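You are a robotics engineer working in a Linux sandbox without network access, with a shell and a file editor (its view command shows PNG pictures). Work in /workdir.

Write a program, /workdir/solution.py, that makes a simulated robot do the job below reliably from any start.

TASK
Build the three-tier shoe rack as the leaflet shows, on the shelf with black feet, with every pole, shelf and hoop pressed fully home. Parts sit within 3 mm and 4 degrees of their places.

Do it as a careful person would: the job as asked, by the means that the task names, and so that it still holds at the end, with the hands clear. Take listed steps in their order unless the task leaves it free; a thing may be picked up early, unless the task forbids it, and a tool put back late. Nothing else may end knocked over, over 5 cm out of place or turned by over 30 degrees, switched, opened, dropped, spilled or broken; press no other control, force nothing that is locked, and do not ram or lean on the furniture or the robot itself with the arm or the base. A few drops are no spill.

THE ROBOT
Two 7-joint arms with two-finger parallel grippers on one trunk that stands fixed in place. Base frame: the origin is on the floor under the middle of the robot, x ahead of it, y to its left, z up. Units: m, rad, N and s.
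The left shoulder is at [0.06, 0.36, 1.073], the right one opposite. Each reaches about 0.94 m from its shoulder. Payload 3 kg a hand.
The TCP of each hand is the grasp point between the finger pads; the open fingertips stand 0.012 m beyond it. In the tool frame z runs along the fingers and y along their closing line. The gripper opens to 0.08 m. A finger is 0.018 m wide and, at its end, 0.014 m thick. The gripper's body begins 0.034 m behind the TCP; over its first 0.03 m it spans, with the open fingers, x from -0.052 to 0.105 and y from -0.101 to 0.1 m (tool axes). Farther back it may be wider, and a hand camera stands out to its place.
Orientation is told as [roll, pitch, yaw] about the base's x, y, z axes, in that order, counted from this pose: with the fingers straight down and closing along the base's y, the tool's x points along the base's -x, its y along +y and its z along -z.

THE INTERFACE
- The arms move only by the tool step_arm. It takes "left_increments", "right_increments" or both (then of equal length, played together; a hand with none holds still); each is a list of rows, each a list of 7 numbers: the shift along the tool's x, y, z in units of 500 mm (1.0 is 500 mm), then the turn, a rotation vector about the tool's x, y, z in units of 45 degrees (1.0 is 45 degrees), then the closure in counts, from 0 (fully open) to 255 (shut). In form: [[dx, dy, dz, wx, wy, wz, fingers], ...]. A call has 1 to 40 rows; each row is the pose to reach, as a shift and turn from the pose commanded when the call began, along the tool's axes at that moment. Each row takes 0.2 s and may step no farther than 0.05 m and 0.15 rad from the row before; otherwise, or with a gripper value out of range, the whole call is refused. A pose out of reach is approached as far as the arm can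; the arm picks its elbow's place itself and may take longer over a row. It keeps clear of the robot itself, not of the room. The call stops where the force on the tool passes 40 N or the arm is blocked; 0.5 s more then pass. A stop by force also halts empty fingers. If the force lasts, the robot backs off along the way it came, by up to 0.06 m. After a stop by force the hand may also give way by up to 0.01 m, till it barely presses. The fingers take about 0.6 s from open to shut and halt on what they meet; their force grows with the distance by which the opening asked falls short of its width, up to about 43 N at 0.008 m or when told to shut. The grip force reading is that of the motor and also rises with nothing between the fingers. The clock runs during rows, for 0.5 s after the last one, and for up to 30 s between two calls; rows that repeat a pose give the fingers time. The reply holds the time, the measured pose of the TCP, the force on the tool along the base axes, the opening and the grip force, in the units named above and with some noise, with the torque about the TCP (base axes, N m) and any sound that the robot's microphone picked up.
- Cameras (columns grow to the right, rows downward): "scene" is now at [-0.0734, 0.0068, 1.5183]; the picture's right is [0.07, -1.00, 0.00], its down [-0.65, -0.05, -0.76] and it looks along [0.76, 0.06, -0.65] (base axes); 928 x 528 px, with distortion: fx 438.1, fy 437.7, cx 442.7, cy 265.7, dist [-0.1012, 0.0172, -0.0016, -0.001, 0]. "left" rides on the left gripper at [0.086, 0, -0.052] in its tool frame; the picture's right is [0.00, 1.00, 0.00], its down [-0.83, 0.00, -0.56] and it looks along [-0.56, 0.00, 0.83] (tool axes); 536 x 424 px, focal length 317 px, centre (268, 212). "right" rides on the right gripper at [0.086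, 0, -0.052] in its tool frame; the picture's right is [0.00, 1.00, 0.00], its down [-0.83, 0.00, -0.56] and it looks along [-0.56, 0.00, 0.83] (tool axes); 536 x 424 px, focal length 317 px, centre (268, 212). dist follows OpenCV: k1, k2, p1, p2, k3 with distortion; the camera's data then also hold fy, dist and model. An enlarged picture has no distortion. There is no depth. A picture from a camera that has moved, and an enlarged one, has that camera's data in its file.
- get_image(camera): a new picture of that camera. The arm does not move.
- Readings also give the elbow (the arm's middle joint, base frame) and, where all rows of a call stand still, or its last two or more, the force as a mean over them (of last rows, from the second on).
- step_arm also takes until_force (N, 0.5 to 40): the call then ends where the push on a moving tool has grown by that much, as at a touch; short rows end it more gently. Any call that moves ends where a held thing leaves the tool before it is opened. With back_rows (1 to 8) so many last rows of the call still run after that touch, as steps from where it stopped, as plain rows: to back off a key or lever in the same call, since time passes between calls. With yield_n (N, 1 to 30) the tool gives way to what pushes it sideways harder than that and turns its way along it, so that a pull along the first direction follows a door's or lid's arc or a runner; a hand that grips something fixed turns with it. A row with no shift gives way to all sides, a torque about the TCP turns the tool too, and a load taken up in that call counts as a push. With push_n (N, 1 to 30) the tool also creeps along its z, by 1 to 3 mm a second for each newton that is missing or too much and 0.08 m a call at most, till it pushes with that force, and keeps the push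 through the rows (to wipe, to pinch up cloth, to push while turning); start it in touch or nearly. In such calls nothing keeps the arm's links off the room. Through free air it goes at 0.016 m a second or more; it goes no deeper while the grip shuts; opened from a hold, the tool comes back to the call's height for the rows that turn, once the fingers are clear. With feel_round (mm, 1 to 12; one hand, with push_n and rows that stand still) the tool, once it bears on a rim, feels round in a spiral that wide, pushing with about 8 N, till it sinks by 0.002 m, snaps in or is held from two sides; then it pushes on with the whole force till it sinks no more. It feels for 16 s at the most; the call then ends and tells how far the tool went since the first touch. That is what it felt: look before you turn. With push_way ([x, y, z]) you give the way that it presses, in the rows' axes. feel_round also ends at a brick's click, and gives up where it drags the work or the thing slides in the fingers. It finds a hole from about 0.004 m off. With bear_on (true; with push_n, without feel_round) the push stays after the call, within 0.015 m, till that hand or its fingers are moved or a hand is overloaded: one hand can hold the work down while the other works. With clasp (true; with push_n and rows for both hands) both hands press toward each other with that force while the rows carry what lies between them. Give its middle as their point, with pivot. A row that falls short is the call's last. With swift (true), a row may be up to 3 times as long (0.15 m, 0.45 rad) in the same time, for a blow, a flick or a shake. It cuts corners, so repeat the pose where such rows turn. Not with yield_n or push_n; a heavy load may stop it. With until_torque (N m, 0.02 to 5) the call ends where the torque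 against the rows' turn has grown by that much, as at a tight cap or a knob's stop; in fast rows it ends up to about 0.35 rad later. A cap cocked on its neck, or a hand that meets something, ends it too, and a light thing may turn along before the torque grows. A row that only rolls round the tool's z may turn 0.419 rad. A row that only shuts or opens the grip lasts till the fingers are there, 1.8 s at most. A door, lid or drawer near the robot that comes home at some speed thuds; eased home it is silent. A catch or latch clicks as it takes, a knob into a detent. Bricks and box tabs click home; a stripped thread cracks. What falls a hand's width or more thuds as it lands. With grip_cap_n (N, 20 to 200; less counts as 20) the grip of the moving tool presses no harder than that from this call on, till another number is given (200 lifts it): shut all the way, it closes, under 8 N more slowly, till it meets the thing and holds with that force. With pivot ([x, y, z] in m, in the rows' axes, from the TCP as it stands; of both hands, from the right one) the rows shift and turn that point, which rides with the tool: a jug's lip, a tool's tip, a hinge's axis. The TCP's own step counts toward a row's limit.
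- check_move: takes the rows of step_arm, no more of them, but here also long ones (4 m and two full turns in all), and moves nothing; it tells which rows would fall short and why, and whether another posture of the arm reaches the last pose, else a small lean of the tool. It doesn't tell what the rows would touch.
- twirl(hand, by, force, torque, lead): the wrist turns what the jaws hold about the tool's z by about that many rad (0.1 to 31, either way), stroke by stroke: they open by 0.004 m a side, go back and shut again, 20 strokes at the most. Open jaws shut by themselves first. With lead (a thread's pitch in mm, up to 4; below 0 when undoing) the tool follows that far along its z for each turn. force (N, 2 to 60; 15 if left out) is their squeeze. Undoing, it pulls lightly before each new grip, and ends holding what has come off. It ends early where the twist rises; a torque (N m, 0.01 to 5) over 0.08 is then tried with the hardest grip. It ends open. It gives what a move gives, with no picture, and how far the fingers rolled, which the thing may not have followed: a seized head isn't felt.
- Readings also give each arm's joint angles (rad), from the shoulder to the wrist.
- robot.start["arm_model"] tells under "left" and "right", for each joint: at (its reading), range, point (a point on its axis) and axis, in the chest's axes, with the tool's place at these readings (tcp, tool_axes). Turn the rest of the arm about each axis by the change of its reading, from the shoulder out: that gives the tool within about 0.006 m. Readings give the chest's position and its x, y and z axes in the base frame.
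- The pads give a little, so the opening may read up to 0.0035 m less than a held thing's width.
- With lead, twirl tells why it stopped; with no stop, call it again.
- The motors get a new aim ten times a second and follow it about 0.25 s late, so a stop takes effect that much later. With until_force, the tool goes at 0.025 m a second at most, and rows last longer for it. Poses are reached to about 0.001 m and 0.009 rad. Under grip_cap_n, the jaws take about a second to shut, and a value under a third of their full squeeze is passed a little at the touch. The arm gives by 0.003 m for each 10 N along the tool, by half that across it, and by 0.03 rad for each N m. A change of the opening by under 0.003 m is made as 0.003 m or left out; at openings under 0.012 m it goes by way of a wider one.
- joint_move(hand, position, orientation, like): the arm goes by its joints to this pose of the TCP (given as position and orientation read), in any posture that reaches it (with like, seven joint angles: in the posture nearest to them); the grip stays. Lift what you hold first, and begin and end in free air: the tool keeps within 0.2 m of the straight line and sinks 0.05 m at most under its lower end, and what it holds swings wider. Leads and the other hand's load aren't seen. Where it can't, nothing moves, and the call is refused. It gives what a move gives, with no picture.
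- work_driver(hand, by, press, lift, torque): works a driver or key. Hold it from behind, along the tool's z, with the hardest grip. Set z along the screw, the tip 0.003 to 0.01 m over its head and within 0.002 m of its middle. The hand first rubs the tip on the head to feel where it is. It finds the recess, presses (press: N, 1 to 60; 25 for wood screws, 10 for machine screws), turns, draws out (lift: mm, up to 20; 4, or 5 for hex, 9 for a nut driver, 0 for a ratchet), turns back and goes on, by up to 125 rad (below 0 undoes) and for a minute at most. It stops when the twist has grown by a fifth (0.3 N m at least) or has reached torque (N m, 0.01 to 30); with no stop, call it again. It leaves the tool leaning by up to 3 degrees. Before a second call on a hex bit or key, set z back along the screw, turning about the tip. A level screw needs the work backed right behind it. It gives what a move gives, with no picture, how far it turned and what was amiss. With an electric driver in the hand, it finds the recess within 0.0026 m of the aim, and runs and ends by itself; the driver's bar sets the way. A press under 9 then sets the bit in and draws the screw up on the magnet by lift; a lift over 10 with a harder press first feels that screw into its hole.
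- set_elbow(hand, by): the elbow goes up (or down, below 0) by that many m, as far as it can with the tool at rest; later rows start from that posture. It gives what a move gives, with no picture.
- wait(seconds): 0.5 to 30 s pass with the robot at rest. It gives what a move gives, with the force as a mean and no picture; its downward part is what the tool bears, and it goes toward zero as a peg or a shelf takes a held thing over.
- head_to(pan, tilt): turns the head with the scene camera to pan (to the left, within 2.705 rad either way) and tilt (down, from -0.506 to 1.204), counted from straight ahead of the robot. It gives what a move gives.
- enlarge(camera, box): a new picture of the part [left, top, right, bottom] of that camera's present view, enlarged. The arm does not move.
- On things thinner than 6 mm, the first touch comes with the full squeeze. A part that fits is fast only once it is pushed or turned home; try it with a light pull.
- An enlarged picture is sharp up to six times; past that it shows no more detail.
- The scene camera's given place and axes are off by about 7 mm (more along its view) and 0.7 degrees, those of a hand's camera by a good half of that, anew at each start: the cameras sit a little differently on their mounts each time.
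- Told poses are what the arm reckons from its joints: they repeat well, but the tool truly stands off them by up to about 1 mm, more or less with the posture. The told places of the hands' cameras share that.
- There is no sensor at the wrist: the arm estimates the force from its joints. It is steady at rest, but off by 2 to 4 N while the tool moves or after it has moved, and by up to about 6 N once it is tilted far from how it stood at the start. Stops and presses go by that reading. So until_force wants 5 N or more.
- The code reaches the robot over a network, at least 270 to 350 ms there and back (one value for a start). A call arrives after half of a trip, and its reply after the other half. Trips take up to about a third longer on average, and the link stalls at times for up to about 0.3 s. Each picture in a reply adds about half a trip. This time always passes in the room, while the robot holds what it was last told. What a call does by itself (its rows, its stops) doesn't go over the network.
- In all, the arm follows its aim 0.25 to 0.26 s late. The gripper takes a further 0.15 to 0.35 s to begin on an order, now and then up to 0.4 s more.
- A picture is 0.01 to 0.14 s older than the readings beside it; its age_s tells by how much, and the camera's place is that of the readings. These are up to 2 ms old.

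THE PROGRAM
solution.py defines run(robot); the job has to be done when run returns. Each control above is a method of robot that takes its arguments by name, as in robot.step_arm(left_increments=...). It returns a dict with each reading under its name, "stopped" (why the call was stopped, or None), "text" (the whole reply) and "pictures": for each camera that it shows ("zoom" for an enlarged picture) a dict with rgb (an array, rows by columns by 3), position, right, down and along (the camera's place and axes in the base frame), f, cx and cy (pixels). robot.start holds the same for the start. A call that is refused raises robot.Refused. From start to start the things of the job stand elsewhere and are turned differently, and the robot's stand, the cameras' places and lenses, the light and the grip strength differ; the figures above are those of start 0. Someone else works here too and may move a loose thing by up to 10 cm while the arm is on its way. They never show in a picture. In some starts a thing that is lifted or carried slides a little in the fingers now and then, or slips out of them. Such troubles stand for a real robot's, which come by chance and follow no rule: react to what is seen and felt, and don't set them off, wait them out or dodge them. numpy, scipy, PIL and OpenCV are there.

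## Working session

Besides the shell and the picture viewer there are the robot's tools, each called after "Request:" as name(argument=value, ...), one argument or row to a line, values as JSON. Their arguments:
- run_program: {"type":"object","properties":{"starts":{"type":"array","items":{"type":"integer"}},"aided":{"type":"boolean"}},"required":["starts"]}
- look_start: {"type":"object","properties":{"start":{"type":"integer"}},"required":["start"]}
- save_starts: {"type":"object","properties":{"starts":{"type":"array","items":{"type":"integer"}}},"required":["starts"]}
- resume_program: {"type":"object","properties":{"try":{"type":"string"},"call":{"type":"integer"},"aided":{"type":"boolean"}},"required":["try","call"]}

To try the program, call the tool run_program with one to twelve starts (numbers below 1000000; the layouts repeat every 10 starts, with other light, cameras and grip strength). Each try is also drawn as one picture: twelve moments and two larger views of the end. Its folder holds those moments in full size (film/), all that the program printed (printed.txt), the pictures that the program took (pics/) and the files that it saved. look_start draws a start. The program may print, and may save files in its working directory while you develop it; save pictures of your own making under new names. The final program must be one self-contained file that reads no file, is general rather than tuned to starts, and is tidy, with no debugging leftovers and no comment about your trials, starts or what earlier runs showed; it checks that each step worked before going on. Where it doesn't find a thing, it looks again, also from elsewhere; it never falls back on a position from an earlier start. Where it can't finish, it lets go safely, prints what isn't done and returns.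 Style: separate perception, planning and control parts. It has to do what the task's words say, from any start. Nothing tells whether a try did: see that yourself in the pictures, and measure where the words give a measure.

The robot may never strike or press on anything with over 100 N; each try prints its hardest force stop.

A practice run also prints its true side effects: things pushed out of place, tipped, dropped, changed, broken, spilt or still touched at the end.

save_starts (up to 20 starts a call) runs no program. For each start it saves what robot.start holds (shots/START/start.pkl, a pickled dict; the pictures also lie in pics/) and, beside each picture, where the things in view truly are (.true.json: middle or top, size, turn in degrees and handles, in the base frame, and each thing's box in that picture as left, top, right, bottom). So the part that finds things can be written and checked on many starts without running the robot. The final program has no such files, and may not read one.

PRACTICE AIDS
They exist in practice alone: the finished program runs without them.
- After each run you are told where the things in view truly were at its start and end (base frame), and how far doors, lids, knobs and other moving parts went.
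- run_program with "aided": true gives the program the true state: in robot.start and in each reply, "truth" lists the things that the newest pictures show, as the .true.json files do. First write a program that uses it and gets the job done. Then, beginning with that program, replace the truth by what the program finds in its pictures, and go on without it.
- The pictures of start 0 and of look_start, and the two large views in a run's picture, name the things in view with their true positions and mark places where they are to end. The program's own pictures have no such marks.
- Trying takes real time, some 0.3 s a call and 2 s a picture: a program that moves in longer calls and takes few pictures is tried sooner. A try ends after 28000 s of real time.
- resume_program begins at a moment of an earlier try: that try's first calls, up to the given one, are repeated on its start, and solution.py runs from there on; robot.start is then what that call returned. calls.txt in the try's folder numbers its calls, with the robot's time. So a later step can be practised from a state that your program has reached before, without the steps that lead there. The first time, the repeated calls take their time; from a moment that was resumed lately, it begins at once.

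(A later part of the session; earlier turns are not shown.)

```bash
cd /workdir; ls; ls dev dev/src; wc -l dev/src/*; cat dev/build.sh; cat dev/debug.py
```

```text
dev
pics
runs
shots
solution.py
start0
dev:
build.sh
cam.py
debug.py
e1.py
e2.py
e3.py
e4.py
e5.py
e6.py
e7.py
k1.py
k2.py
k3.py
k4.py
k5.py
k6.py
l.sh
lib.py
libq.py
m1.py
m2.py
mont.py
off.py
p.sh
src
t1.py
t10.py
t11.py
t2.py
t3.py
t4.py
t5.py
t6.py
t7.py
t8.py
t9.py
vis.py

dev/src:
00_head.py
10_perception.py
20_planning.py
30_control.py
40_job.py
50_poles.py
60_shelves.py
70_hoops.py
90_run.py
   74 dev/src/00_head.py
  487 dev/src/10_perception.py
  185 dev/src/20_planning.py
  207 dev/src/30_control.py
  161 dev/src/40_job.py
   98 dev/src/50_poles.py
  187 dev/src/60_shelves.py
  131 dev/src/70_hoops.py
    4 dev/src/90_run.py
 1534 total
#!/bin/bash
# build.sh                      -> final solution.py (notes stripped)
# build.sh main.py [state.txt]  -> development build
cd /workdir
if [ -z "$1" ]; then cat dev/src/*.py | grep -v '^ *note(' > solution.py
else cat dev/src/*.py dev/debug.py > solution.py; [ -n "$2" ] && echo "STATE='$(cat $2)'" >> solution.py; cat $1 >> solution.py; fi
python -m py_compile solution.py && rm -rf __pycache__

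# ======== development only ========
import pickle, base64, zlib, time as _time, traceback
np.set_printoptions(precision=4, suppress=True, linewidth=250)
_LOG = open('log.txt', 'w'); _N = [0]
def _f(x):
    if isinstance(x, (float, np.floating)): return f'{x:.4f}'
    if isinstance(x, (tuple, list)): return '(' + ' '.join(_f(y) for y in x) + ')'
    return str(x)
def note(*a): print('#', _N[0], *map(_f, a), file=_LOG, flush=True)
_call = Link.call
def _logged(self, name, **k):
    _N[0] += 1
    try: s = _call(self, name, **k)
    except Exception as e:
        print(_N[0], name, 'EXC', e, {a: b for a, b in k.items() if 'incr' not in a}, file=_LOG, flush=True); raise
    r = self.readings; h = k.get('hand') or ('left' if 'left_increments' in k else 'right')
    extra = {a: b for a, b in r.items() if not a.startswith(('left_', 'right_', 'chest', 'head', 'left joints', 'right joints', 'stopped', 'hardest', 'stops so')) and a not in ('text', 'pictures', 'time_s', 'truth')}
    print(_N[0], name[:5], h[0], r['time_s'], r[h + '_position'], r[h + '_orientation'], 'F', r[h + '_force'], 'M', r[h + '_moment'], 'g', r[h + '_finger_gap'], 'q', np.round(r[h + '_joint angles'], 2).tolist(), ('STOP ' + s[:110]) if s else '', str(extra)[:200] if extra else '', file=_LOG, flush=True)
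    return s
Link.call = _logged
def _counted(fn):
    def g(self, *a, **k):
        _N[0] += 1
        return fn(self, *a, **k)
    return g
Link.picture = _counted(Link.picture); Link.enlarged = _counted(Link.enlarged)
_fit_mount = fit_mount
def fit_mount(*a, **k):
    m, p, e = _fit_mount(*a, **k); note('mount', m, 'n', len(e), 'miss mm', (e * 1e3).round(1), 'pts', p[:3].round(4).tolist()); return m, p, e
_plan_pole = plan_pole
def plan_pole(side, reach, top, socket, columns):
    a, b = _plan_pole(side, reach, top, socket, columns); note('plan', side, top, socket, 'tilt', np.degrees(np.arccos(-a[2, 2])), 'cam', a[:, 0], 'room', clearance(top - POLE_GRIP * UP, a, columns)); return a, b
def _plain(x):
    if isinstance(x, Shelf): return ('Shelf', x.middle, x.axes)
    if isinstance(x, dict): return {k: _plain(v) for k, v in x.items()}
    return x
def _unplain(x):
    if isinstance(x, tuple) and len(x) == 3 and isinstance(x[0], str) and x[0] == 'Shelf': return Shelf(x[1], x[2])
    if isinstance(x, dict): return {k: _unplain(v) for k, v in x.items()}
    return x
def save(shop, name):
    st = _START[0] or shop.link.robot.start
    start = {k: v for k, v in st.items() if k not in ('truth', 'text')}
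    strip = lambda p: {k: (np.zeros(v.shape, np.uint8) if k == 'rgb' else v) for k, v in p.items()}
    start['pictures'] = {c: strip(p) for c, p in st['pictures'].items()}
    d = dict(start=start, n=_N[0], shop={k: _plain(v) for k, v in vars(shop).items() if k not in ('link', 'arms', 'cameras')}, mounts=shop.cameras.mounts, lens=strip(shop.cameras.lenses['scene']), arms={s: (a.closure, a.parked) for s, a in shop.arms.items()})
    open(f'state_{name}.txt', 'w').write(base64.b64encode(zlib.compress(pickle.dumps(d))).decode()); note('SAVED', name, 'real', round(_time.time() - _T0))
_START = [None]; _T0 = _time.time()
def restore(robot, text):
    d = pickle.loads(zlib.decompress(base64.b64decode(text))); _START[0] = d['start']; _N[0] = d['n']
    class Fake: start = d['start']
    shop = Workshop(Fake); shop.link.robot = robot; shop.link.readings = robot.start
    vars(shop).update({k: _unplain(v) for k, v in d['shop'].items()}); shop.cameras.mounts = d['mounts']; shop.cameras.lenses['scene'] = d['lens']
    for s, a in shop.arms.items(): a.closure, a.parked = d['arms'][s]
    if 'left_position' not in robot.start or 'arm_model' not in robot.start: shop.link.call('wait', seconds=0.5)
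    return shop
```

```bash
cd /workdir; cat dev/src/00_head.py dev/src/10_perception.py
```

```text
"""Builds the three-tier shoe rack: poles, grid shelf, poles, wood-topped shelf, hoops.

The file has four parts: perception (pictures to places), planning (places to tool poses),
control (arms and cameras) and the job, which runs the leaflet's steps and checks each one.
Units are m, rad and N; places are in the base frame unless a name says otherwise.
"""
import itertools
from dataclasses import dataclass, field

import cv2
import numpy as np
from scipy.optimize import least_squares
from scipy.spatial.transform import Rotation

# The kit's dimensions.
SHELF_HALF = np.array([0.2525, 0.1])          # half length, half width
SOCKET_HALF = np.array([0.2405, 0.088])       # socket centres from the shelf's middle
SOCKET_RADIUS = 0.0105
SOCKET_DEPTH = 0.017
SKIRT = 0.020                                 # from a shelf's top to where it bears on a pole
SPIGOT = 0.016
FOOTED_HEIGHT = 0.039                         # the footed shelf's top above the bench
RESTING_HEIGHT = 0.065                        # a spare shelf's top above the bench
POLE_LENGTH = 0.188
POLE_RADIUS = 0.011
POLE_BORE = 0.0097
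TIP_RADIUS = 0.0099                           # a pole is a little thinner at its lower end
POLE_RISE = 0.172                             # a seated pole's top above its socket
HOOP_HEIGHT = 0.0912                          # from a hoop's tips to the middle of its bar
HOOP_BEND = 0.033
HOOP_TUBE = 0.0077                            # radii: of the tube, a spigot and its end face
HOOP_SPIGOT = 0.0095
HOOP_TIP = 0.0088
HOOP_RESTING = 0.011                          # a spare hoop's tips above the bench
CORNERS = np.array([[-1, -1], [-1, 1], [1, 1], [1, -1]])
ENDS = ((0, 1), (2, 3))                       # the corners of each short end

# The stretch of bench that is searched, and a first guess of its height that the survey corrects.
BENCH_X = (0.50, 1.16)
BENCH_Y = (-0.66, 0.62)
BENCH_GUESS = 0.75

SIDES = {'left': 1, 'right': -1}
UP = np.array([0.0, 0.0, 1.0])


class Trouble(Exception):
    """A step could not be done."""


def turn(vector):
    return Rotation.from_rotvec(vector).as_matrix()


def turn_vector(matrix):
    return Rotation.from_matrix(matrix).as_rotvec()


def yawed(angle):
    return turn([0.0, 0.0, angle])


def unit(vector):
    return vector / np.linalg.norm(vector, axis=-1, keepdims=True)


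def flat(vector):
    return np.array([vector[0], vector[1], 0.0])


def length(vector):
    return float(np.linalg.norm(vector))


# ---------------------------------------------------------------------------------------------
# Perception
# ---------------------------------------------------------------------------------------------

class View:
    """A picture without distortion. `mount` (shift, turn) corrects the camera's told pose."""

    def __init__(self, picture, mount):
        self.rgb = np.asarray(picture['rgb'], np.float32)
        self.told_position = np.array(picture['position'], float)
        self.told_axes = np.column_stack([picture['right'], picture['down'], picture['along']])
        self.f = picture['f']
        self.centre = np.array([picture['cx'], picture['cy']]) - 0.5
        self.remount(mount)

    def remount(self, mount):
        self.mount = mount
        self.position, self.axes = self.placed(mount)

    def placed(self, mount):
        return self.told_position + self.told_axes @ mount[:3], self.told_axes @ turn(mount[3:])

    def project(self, points):
        local = (points - self.position) @ self.axes
        return self.f * local[..., :2] / np.maximum(local[..., 2:], 1e-3) + self.centre

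    def shows(self, points, margin=2):
        pixels = self.project(points)
        return ((pixels > margin) & (pixels < np.array(self.rgb.shape[1::-1]) - 1 - margin)).all(-1)

    def colours(self, points):
        """The picture's colours at a table of places."""
        return cv2.remap(cv2.GaussianBlur(self.rgb, (0, 0), 0.7), np.float32(self.project(points)),
                         None, cv2.INTER_LINEAR)

    def footprint(self, z):
        """Corners of the picture on the level plane at height z, cut off far away."""
        height, width = self.rgb.shape[:2]
        pixels = np.array([[0, 0], [width, 0], [0, height], [width, height]])
        rays = np.column_stack([(pixels - self.centre) / self.f, np.ones(4)]) @ self.axes.T
        return self.position + rays * ((z - self.position[2]) / np.minimum(rays[:, 2:], -0.1))

    def flatten(self, centre, half, step, axes=np.eye(3)):
        """The picture as it lies on a plane, where it is valid, and the plane's points."""
        across, down = (step * np.arange(-round(h / step), round(h / step) + 1) for h in half)
        points = centre + across[None, :, None] * axes[:, 0] + down[:, None, None] * axes[:, 1]
        pixels = self.project(points).astype(np.float32)
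        blur = max(0.6, 0.4 * step * self.f / length(centre - self.position))
        image = cv2.remap(cv2.GaussianBlur(self.rgb, (0, 0), blur), pixels, None,
                          cv2.INTER_LINEAR, borderMode=cv2.BORDER_REPLICATE)
        return image, self.shows(points), points


class Sighting:
    """A ring's middle as seen in a view: `point` lies on the ray to it, at the assumed height."""

    def __init__(self, view, point, radius, quality):
        self.view, self.point, self.radius, self.quality = view, point, radius, quality
        self.bearing = unit((point - view.position) @ view.axes)

    def miss(self, point, mount=None):
        """The offset of a place from the ray, with the view's own mount or with another."""
        view = self.view
        position, axes = (view.position, view.axes) if mount is None else view.placed(mount)
        ray, offset = axes @ self.bearing, point - position
        return offset - ray * (offset @ ray)

    def at_height(self, z):
        ray = self.view.axes @ self.bearing
        return self.view.position + ray * (z - self.view.position[2]) / ray[2]


def circle_points(angles):
    return np.column_stack([np.cos(angles), np.sin(angles)])


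def brightness(image):
    return image.mean(-1) / 130


def warmth(image):
    return (image[..., 0] - image[..., 2]) / 130


def redness(image):
    return 2.5 * (image[..., 0] - image[..., 2]) / (image.sum(-1) + 40)


def tint(image):
    return np.log((image[..., 0] + 8) / (image[..., 1] + 8))


def copper(image, valid):
    """1 where the picture is clearly redder than its grey parts, 0 where it is grey."""
    tints = tint(image)
    return np.clip((tints - np.percentile(tints[valid], 25) - 0.03) / 0.08, 0, 1)


# A ring's radius, and the shade that rises from its inside to its outside.
RINGS = {'socket': (SOCKET_RADIUS, brightness), 'pole': (POLE_BORE, warmth)}


def ring_response(shade, valid, radius, width):
    """How well the shade rises outward on a circle round each pixel (1 at best)."""
    slope_y, slope_x = np.gradient(cv2.GaussianBlur(shade, (0, 0), width))
    weight = valid / (np.hypot(slope_x, slope_y) + 0.02)
    reach = int(radius + 3 * width)
    y, x = np.mgrid[-reach:reach + 1, -reach:reach + 1]
    distance = np.hypot(x, y) + 1e-6
    ring = np.exp(-0.5 * ((distance - radius) / width) ** 2)
    ring /= ring.sum() * distance
    return sum(cv2.filter2D(np.float32(slope * weight), -1, np.float32(ring * way),
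                            borderType=cv2.BORDER_CONSTANT)
               for slope, way in ((slope_x, x), (slope_y, y)))


def fit_ring(view, guess, kind, search=0.006, axes=np.eye(3)):
    """The socket or pole top near `guess`, fitted to its rim; None if there is none."""
    radius, shading = RINGS[kind]
    step = 0.0002
    image, valid, points = view.flatten(guess, [radius + search + 0.003] * 2, step, axes)
    shade = shading(image)
    response = ring_response(shade, valid, radius / step, 1.5)
    response[np.linalg.norm(points - guess, axis=-1) > search] = -1
    row, column = np.unravel_index(response.argmax(), response.shape)
    circle = np.array([column, row, radius / step])
    spokes = circle_points(np.linspace(0, 2 * np.pi, 120, endpoint=False))
    pixels_per_step = np.linalg.norm(
        view.project(guess + step * spokes @ axes[:, :2].T) - view.project(guess), axis=1)
    grain = np.clip(0.7 / pixels_per_step, 1.0, 3.0)

    def along_spokes(values, offsets):
        radii = circle[2] + grain[:, None] * offsets
        places = np.float32(circle[:2] + spokes[:, None] * radii[..., None])
        return cv2.remap(np.float32(values), places, None, cv2.INTER_LINEAR)

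    def off_circle(trial):
        return (np.linalg.norm(rim - trial[:2], axis=1) - trial[2]) / grain[good]

    for span in (3.5, 2.5):
        offsets = np.arange(-span, span + 0.1, 0.25)
        rise = along_spokes(shade, offsets + 1) - along_spokes(shade, offsets - 1)
        steepest = rise.argmax(1)
        good = (steepest > 0) & (steepest < len(offsets) - 1) & (rise.max(1) > 0.03)
        good &= along_spokes(valid, offsets).min(1) > 0.5
        if good.sum() < 25:
            return None
        weights = np.clip(rise - 0.7 * rise.max(1, keepdims=True), 0, None) + 1e-9
        radii = circle[2] + grain * (weights @ offsets / weights.sum(1))
        rim = (circle[:2] + spokes * radii[:, None])[good]
        circle = least_squares(off_circle, circle, loss='cauchy', f_scale=0.5).x
    quality = (np.abs(off_circle(circle)) < 1.0).sum() / len(spokes)
    if quality < 0.45 or abs(circle[2] * step / radius - 1) > 0.1:
        return None
    point = points[0, 0] + step * (axes[:, :2] @ circle[:2])
    return Sighting(view, point, circle[2] * step, quality)


def find_rings(view, z, kind):
    """All sockets or pole tops that the view shows at about height z over the bench."""
    step = 0.0007
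    corners = view.footprint(z)[:, :2]
    low = np.maximum(corners.min(0), [BENCH_X[0], BENCH_Y[0]])
    high = np.minimum(corners.max(0), [BENCH_X[1], BENCH_Y[1]])
    if (high - low).min() < 0.03:
        return []
    radius, shading = RINGS[kind]
    image, valid, points = view.flatten(np.append((low + high) / 2, z), (high - low) / 2, step)
    response = ring_response(shading(image), valid, radius / step, 1.0)
    peaks = (response == cv2.dilate(response, np.ones((21, 21)))) & (response > 0.3)
    best = points[peaks][np.argsort(-response[peaks])[:12]]
    rings = [fit_ring(view, point, kind, search=0.002) for point in best]
    return [ring for ring in rings if ring]


def find_all_rings(views, z, kind):
    """The rings of several overlapping views, each once."""
    rings = []
    for ring in sorted((r for view in views for r in find_rings(view, z, kind)),
                       key=lambda r: -r.quality):
        if all(length(ring.point - other.point) > 0.012 for other in rings):
            rings.append(ring)
    return rings


@dataclass
class Part:
    """A part's pose: its middle, and axes along its length, across it and upward."""
    middle: np.ndarray
    axes: np.ndarray

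    def point(self, along=0.0, across=0.0, up=0.0):
        return self.middle + self.axes @ [along, across, up]

    def moved(self, change, pivot=None):
        """The part shifted by the first three numbers, and turned about `pivot` by the others."""
        pivot = self.middle if pivot is None else pivot
        rotation = turn(change[3:])
        return type(self)(pivot + change[:3] + rotation @ (self.middle - pivot), rotation @ self.axes)


@dataclass
class Shelf(Part):
    """A shelf; its middle is that of its top."""
    sightings: dict = field(default_factory=dict)

    def sockets(self, up=0.0):
        return np.array([self.point(*(corner * SOCKET_HALF), up) for corner in CORNERS])

    def misfit(self):
        sockets = self.sockets()
        return max(length(seen.miss(sockets[k])) for k, seen in self.sightings.items())

    def facing(self, way):
        """The same shelf with its length axis toward `way`."""
        if self.axes[:, 0] @ way >= 0:
            return self
        return Shelf(self.middle, self.axes * [-1, -1, 1],
                     {(k + 2) % 4: seen for k, seen in self.sightings.items()})


def fit_shelf(guess, sightings, stiffness, pivot=None):
    """The pose that puts the sockets on their rays. `stiffness` weighs the guess in each of the
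    pivot's x, y, z and the three turns against a ray's miss of one m."""

    def misses(change):
        sockets = guess.moved(change, pivot).sockets()
        return np.concatenate([change * stiffness]
                              + [seen.miss(sockets[k]) for k, seen in sightings.items()])

    shelf = guess.moved(least_squares(misses, np.zeros(6)).x, pivot)
    shelf.sightings = sightings
    return shelf


LYING_LEVEL = np.array([0, 0, 0, 10, 10, 0])
ON_THE_BENCH = np.array([0, 0, 1, 10, 10, 0])
IN_THE_HAND = np.array([0.02, 0.02, 0.02, 0.002, 0.002, 0.002])


def sight_end(view, shelf, end, kind, search):
    """The two sockets (or pole tops) of one end of a shelf, by corner, as far as they show."""
    places = shelf.sockets()[list(end)]
    single = {}
    for lower in (0, 0.02, -0.02, 0.04)[:1 + int(search / 0.012)]:
        rings = [ring for ring in find_rings(view, places[:, 2].mean() - lower, kind)
                 if ring.quality > 0.6]
        misses = [[ring.miss(place) for ring in rings] for place in places]
        pairs = [(length(a - b) + 0.1 * length(a + b), i, j)
                 for (i, a), (j, b) in itertools.product(*map(enumerate, misses))
                 if i != j and length(a + b) < 2 * search and length(a - b) < 0.004 + search / 3]
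        if pairs:
            return dict(zip(end, (rings[k] for k in min(pairs)[1:])))
        single.update({corner: ring for corner, place in zip(end, places) for ring in rings
                       if length(ring.miss(place)) < 0.006})
    return single


def find_shelves(views, z):
    """The level shelves at about height z of which at least three sockets show."""
    rings = [ring for ring in find_all_rings(views, z, 'socket') if ring.quality > 0.7]
    found = []
    for first, second in itertools.permutations(rings, 2):
        end = second.point - first.point
        scale = length(end) / (2 * SOCKET_HALF[1])
        if abs(scale - 1) > 0.08:
            continue
        along = np.cross(unit(end), UP)
        side = along * 2 * SOCKET_HALF[0] * scale
        sightings = {0: first, 1: second}
        for corner, place in ((2, second.point + side), (3, first.point + side)):
            nearest = min(rings, key=lambda ring: length(ring.point - place))
            if length(nearest.point - place) < 0.025:
                sightings[corner] = nearest
        if len(sightings) >= 3:
            guess = Shelf((first.point + second.point + side) / 2,
                          np.column_stack([along, unit(end), UP]))
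            shelf = fit_shelf(guess, sightings, LYING_LEVEL)
            if shelf.misfit() < 0.005:
                found.append(shelf)
    shelves = []
    for shelf in sorted(found, key=lambda s: -sum(r.quality for r in s.sightings.values())):
        taken = [id(ring) for other in shelves for ring in other.sightings.values()]
        if all(id(ring) not in taken for ring in shelf.sightings.values()):
            shelves.append(shelf)
    return shelves


def top_redness(views, shelf):
    """How brown the middle of a shelf's top looks."""
    values = []
    for view in views:
        image, valid, _ = view.flatten(shelf.middle, (0.2, 0.05), 0.004, shelf.axes)
        values.extend(redness(image)[valid])
    return np.median(values)


def find_poles(views, z):
    """The tops of the poles that stand with their tops at about height z."""
    poles = []
    for ring in find_all_rings(views, z, 'pole'):
        toward = unit(flat(ring.view.position - ring.point))
        flank = ring.point + toward * POLE_RADIUS - 0.02 * UP
        image, _, _ = ring.view.flatten(flank, (0.005, 0.012), 0.001,
                                        np.column_stack([np.cross(UP, toward), UP, toward]))
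        inside, _, _ = ring.view.flatten(ring.point, (0.005, 0.005), 0.001)
        copper = np.median(redness(image)) - np.median(redness(inside)) > 0.2
        if copper and ring.quality > 0.75 and abs(ring.radius / POLE_BORE - 1) < 0.07:
            poles.append(ring)
    return poles


def find_pole_tip(view, top, tip):
    """Where a held pole's lower end lies, from its outline near the expected `tip`."""
    step, search = 0.0001, 60
    toward = flat(view.position - tip)
    bearing = np.arctan2(toward[1], toward[0])
    grazing = np.arccos(TIP_RADIUS / length(toward))
    rises = np.linspace(0.002, 0.035, 20)
    angles = np.concatenate([grazing * np.linspace(-0.93, 0.93, 50), [grazing] * 20, [-grazing] * 20])
    rises = np.concatenate([np.zeros(50), rises, rises])
    normals = circle_points(bearing + angles)
    outline = tip + np.outer(rises, unit(top - tip))
    outline[:, :2] += TIP_RADIUS * normals
    rays = outline - view.position
    outline = view.position + rays * (tip[2] - view.position[2]) / rays[:, 2:]
    reach = np.abs(outline - tip).max(0)[:2] + (search + 25) * step
    if not view.shows(tip):
        return None
    image, valid, points = view.flatten(tip, reach, step)
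    tinted = copper(image, valid)

    def window(values, place):
        column, row = np.round((place - points[0, 0, :2]) / step).astype(int)
        return values[row - search:row + search + 1, column - search:column + search + 1]

    # The shiny pole mirrors many edges; its outline is the edge with copper on one side only.
    score = 0
    for place, out in zip(outline[:, :2], 0.001 * normals):
        edge = np.linalg.norm(window(image, place + out / 4) - window(image, place - out / 4), axis=-1)
        outside = window(tinted, place + out / 2)
        score += window(valid, place + out) / len(outline) * (
            edge / (edge + 15) * (1 - outside) + 0.3 * (window(tinted, place - 2 * out) - outside))
    row, column = np.unravel_index(score.argmax(), score.shape)
    note('tip score', score.max())
    if score.max() < 0.3 or max(abs(row - search), abs(column - search)) == search:
        return None
    return tip + step * np.array([column - search, row - search, 0])


def hoop_sections():
    """Centres, directions and radii of cross-sections along a hoop, in its own axes."""
    leg, shoulder = SOCKET_HALF[1], HOOP_HEIGHT - HOOP_BEND
    half = [(leg, 0, z, 0, 0, 1, HOOP_SPIGOT) for z in np.arange(0.004, 0.0135, 0.0015)]
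    half += [(leg, 0, z, 0, 0, 1, HOOP_TUBE) for z in np.arange(0.033, shoulder, 0.003)]
    half += [(leg - HOOP_BEND * (1 - cos), 0, shoulder + HOOP_BEND * sin, -sin, 0, cos, HOOP_TUBE)
             for cos, sin in circle_points(np.linspace(0, np.pi / 2, 12))]
    half += [(x, 0, HOOP_HEIGHT, -1, 0, 0, HOOP_TUBE) for x in np.arange(0.004, leg - HOOP_BEND, 0.008)]
    return np.split(np.vstack([half, np.multiply(half, [-1, 1, 1, -1, 1, 1, 1])]), [3, 6], axis=1)


class Hoop(Part):
    """A hoop; its middle lies between its tips."""

    def tips(self):
        return np.array([self.point(along) for along in (-SOCKET_HALF[1], SOCKET_HALF[1])])

    def outline(self, eye):
        """Points of the outline as seen from `eye`, and the way out of it, in the hoop's axes."""
        eye = (eye - self.middle) @ self.axes
        centres, ways, radii = hoop_sections()
        toward = np.cross(ways, np.cross(eye - centres, ways))
        grazing = np.arccos(np.minimum(radii / np.linalg.norm(toward, axis=1, keepdims=True), 1))
        normals = [np.cos(grazing) * unit(toward) + np.sin(side * grazing) * np.cross(ways, unit(toward))
                   for side in (1, -1)]
        points = [centres + radii * outward for outward in normals]
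        for along in (-SOCKET_HALF[1], SOCKET_HALF[1]):
            angles = np.arctan2(eye[1], eye[0] - along) + np.linspace(-0.9, 0.9, 12)
            spokes = np.column_stack([circle_points(angles), np.zeros(12)])
            points.append([along, 0, 0] + HOOP_TIP * spokes)
            normals.append(unit(np.cross(np.cross(UP, spokes), eye - points[-1])))
        return np.vstack(points), np.vstack(normals)


def copper_edges(view, points, normals, search):
    """The edges with copper inside that lie nearest to outline points, and which were found."""
    offsets = np.linspace(-search, search, 81)
    pixel = np.maximum(np.linalg.norm(points - view.position, axis=1, keepdims=True) / view.f, 0.00015)
    lines = [points[:, None] + normals[:, None] * (offsets + k * pixel)[..., None] for k in (-3, -1, 1, 3)]
    inside, inner, outer, outside = map(view.colours, lines)
    score = np.linalg.norm(inner - outer, axis=-1) * np.clip(tint(inside) - tint(outside) - 0.05, 0, 0.2)
    score *= view.shows(lines[0]) & view.shows(lines[-1])
    best = score.argmax(1)
    found = (score.max(1) > 1.0) & (best > 0) & (best < len(offsets) - 1)
    return points + normals * offsets[best, None], found


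def fit_hoop(guess, views, floor, freedoms=range(6)):
    """The pose that puts a hoop's outline on its edges, and the least share of the outline that
    then fits in a view. What lies under the height `floor` is hidden in the holes."""
    free = np.eye(6)[list(freedoms)]
    change = np.zeros(len(free))

    def misses(trial):
        hoop = guess.moved(trial @ free)
        return [((hoop.middle + points @ hoop.axes.T - edges) * normals).sum(1)
                for points, edges, normals in matches]

    for search in (0.007, 0.004, 0.002, 0.0015):
        hoop, matches, counts = guess.moved(change @ free), [], []
        for view in views:
            points, normals = hoop.outline(view.position)
            places, normals = hoop.middle + points @ hoop.axes.T, normals @ hoop.axes.T
            edges, found = copper_edges(view, places, normals, search)
            shown = view.shows(places) & (places[:, 2] > floor + 0.002)
            matches.append([values[found & shown] for values in (points, edges, normals)])
            counts.append(max(shown.sum(), 40))
        change = least_squares(lambda trial: np.concatenate([*misses(trial), 0.002 * trial]), change,
                               loss='cauchy', f_scale=search / 6, x_scale=0.001).x
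    return guess.moved(change @ free), min((np.abs(miss) < 0.001).sum() / count
                                           for miss, count in zip(misses(change), counts))


def find_hoop(view, guess, search):
    """The hoop that stands within `search` of the guess; None if there is none."""
    steps = np.arange(-search, search, 0.004)
    shifts = np.array(list(itertools.product(steps, steps, [0.0])))
    candidates = []
    for yaw in np.arange(-0.4, 0.41, 0.05):
        hoop = Hoop(guess.middle, yawed(yaw) @ guess.axes)
        points, normals = hoop.outline(view.position)
        chosen = np.flatnonzero(points[:, 2] > SPIGOT)[::2]
        places = hoop.middle + points[chosen] @ hoop.axes.T + shifts[:, None]
        inside, outside = (tint(view.colours(places + reach * normals[chosen] @ hoop.axes.T))
                           for reach in (-0.004, 0.004))
        scores = (np.clip(inside - outside, -0.25, 0.25) * view.shows(places, 10)).sum(1)
        candidates.append((scores.max(), Hoop(hoop.middle + shifts[scores.argmax()], hoop.axes)))
    hoop, share = fit_hoop(max(candidates, key=lambda pair: pair[0])[1], [view],
                           guess.middle[2] + SPIGOT, freedoms=(0, 1, 5))
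    note('find_hoop', hoop.middle, hoop.axes[:, 0], share)
    return hoop if share > 0.55 else None


def anchor(view, sightings, places):
    """Turns and shifts a view a little, so that the sighted sockets lie at the given places."""
    def misses(change):
        return np.concatenate([seen.miss(place, view.mount + change) for seen, place in zip(sightings, places)]
                              + [change * np.repeat([0.05, 0.02], 3)])

    view.remount(view.mount + least_squares(misses, np.zeros(6)).x)


def fit_mount(sightings, points, spread, points_known=False):
    """A camera's mount error, and the places that it saw. `sightings` holds (index of the
    place, sighting); `spread` is how far the mount's shift and turn are off as a rule."""
    points = np.array(points)

    def unpack(values):
        return values[:6], points if points_known else points + values[6:].reshape(-1, 3)

    def misses(values):
        mount, places = unpack(values)
        return np.concatenate([seen.miss(places[k], mount) / 0.0004 for k, seen in sightings]
                              + [mount / np.repeat(spread, 3), values[6:] / 0.1])

    values = np.zeros(6 if points_known else 6 + points.size)
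    for loss in ('linear', 'cauchy'):
        values = least_squares(misses, values, loss=loss, f_scale=2.0, x_scale=0.001).x
    mount, places = unpack(values)
    return mount, places, np.array([length(seen.miss(places[k], mount)) for k, seen in sightings])


def find_bench_edge(views, shelf, z):
    """The x of the bench's front edge: the first long, sharp change of colour before `shelf`."""
    step = 0.001
    xs = np.arange(shelf.sockets()[:, 0].min() - 0.06, BENCH_X[0] - 0.05, -step)
    points = np.stack(np.broadcast_arrays(
        xs[:, None], shelf.middle[1] + np.arange(-0.15, 0.15, 0.002), z), axis=-1)
    change = np.zeros(len(xs))
    for view in views:
        image = cv2.remap(cv2.GaussianBlur(view.rgb, (0, 0), 1.0),
                          np.float32(view.project(points)), None, cv2.INTER_LINEAR)
        steps = np.linalg.norm(image[4:] - image[:-4], axis=-1) * view.shows(points, 12)[2:-2]
        change[2:-2] = np.maximum(change[2:-2], np.median(steps, axis=1))
    return xs[np.argmax(change > 0.5 * change.max())]
```

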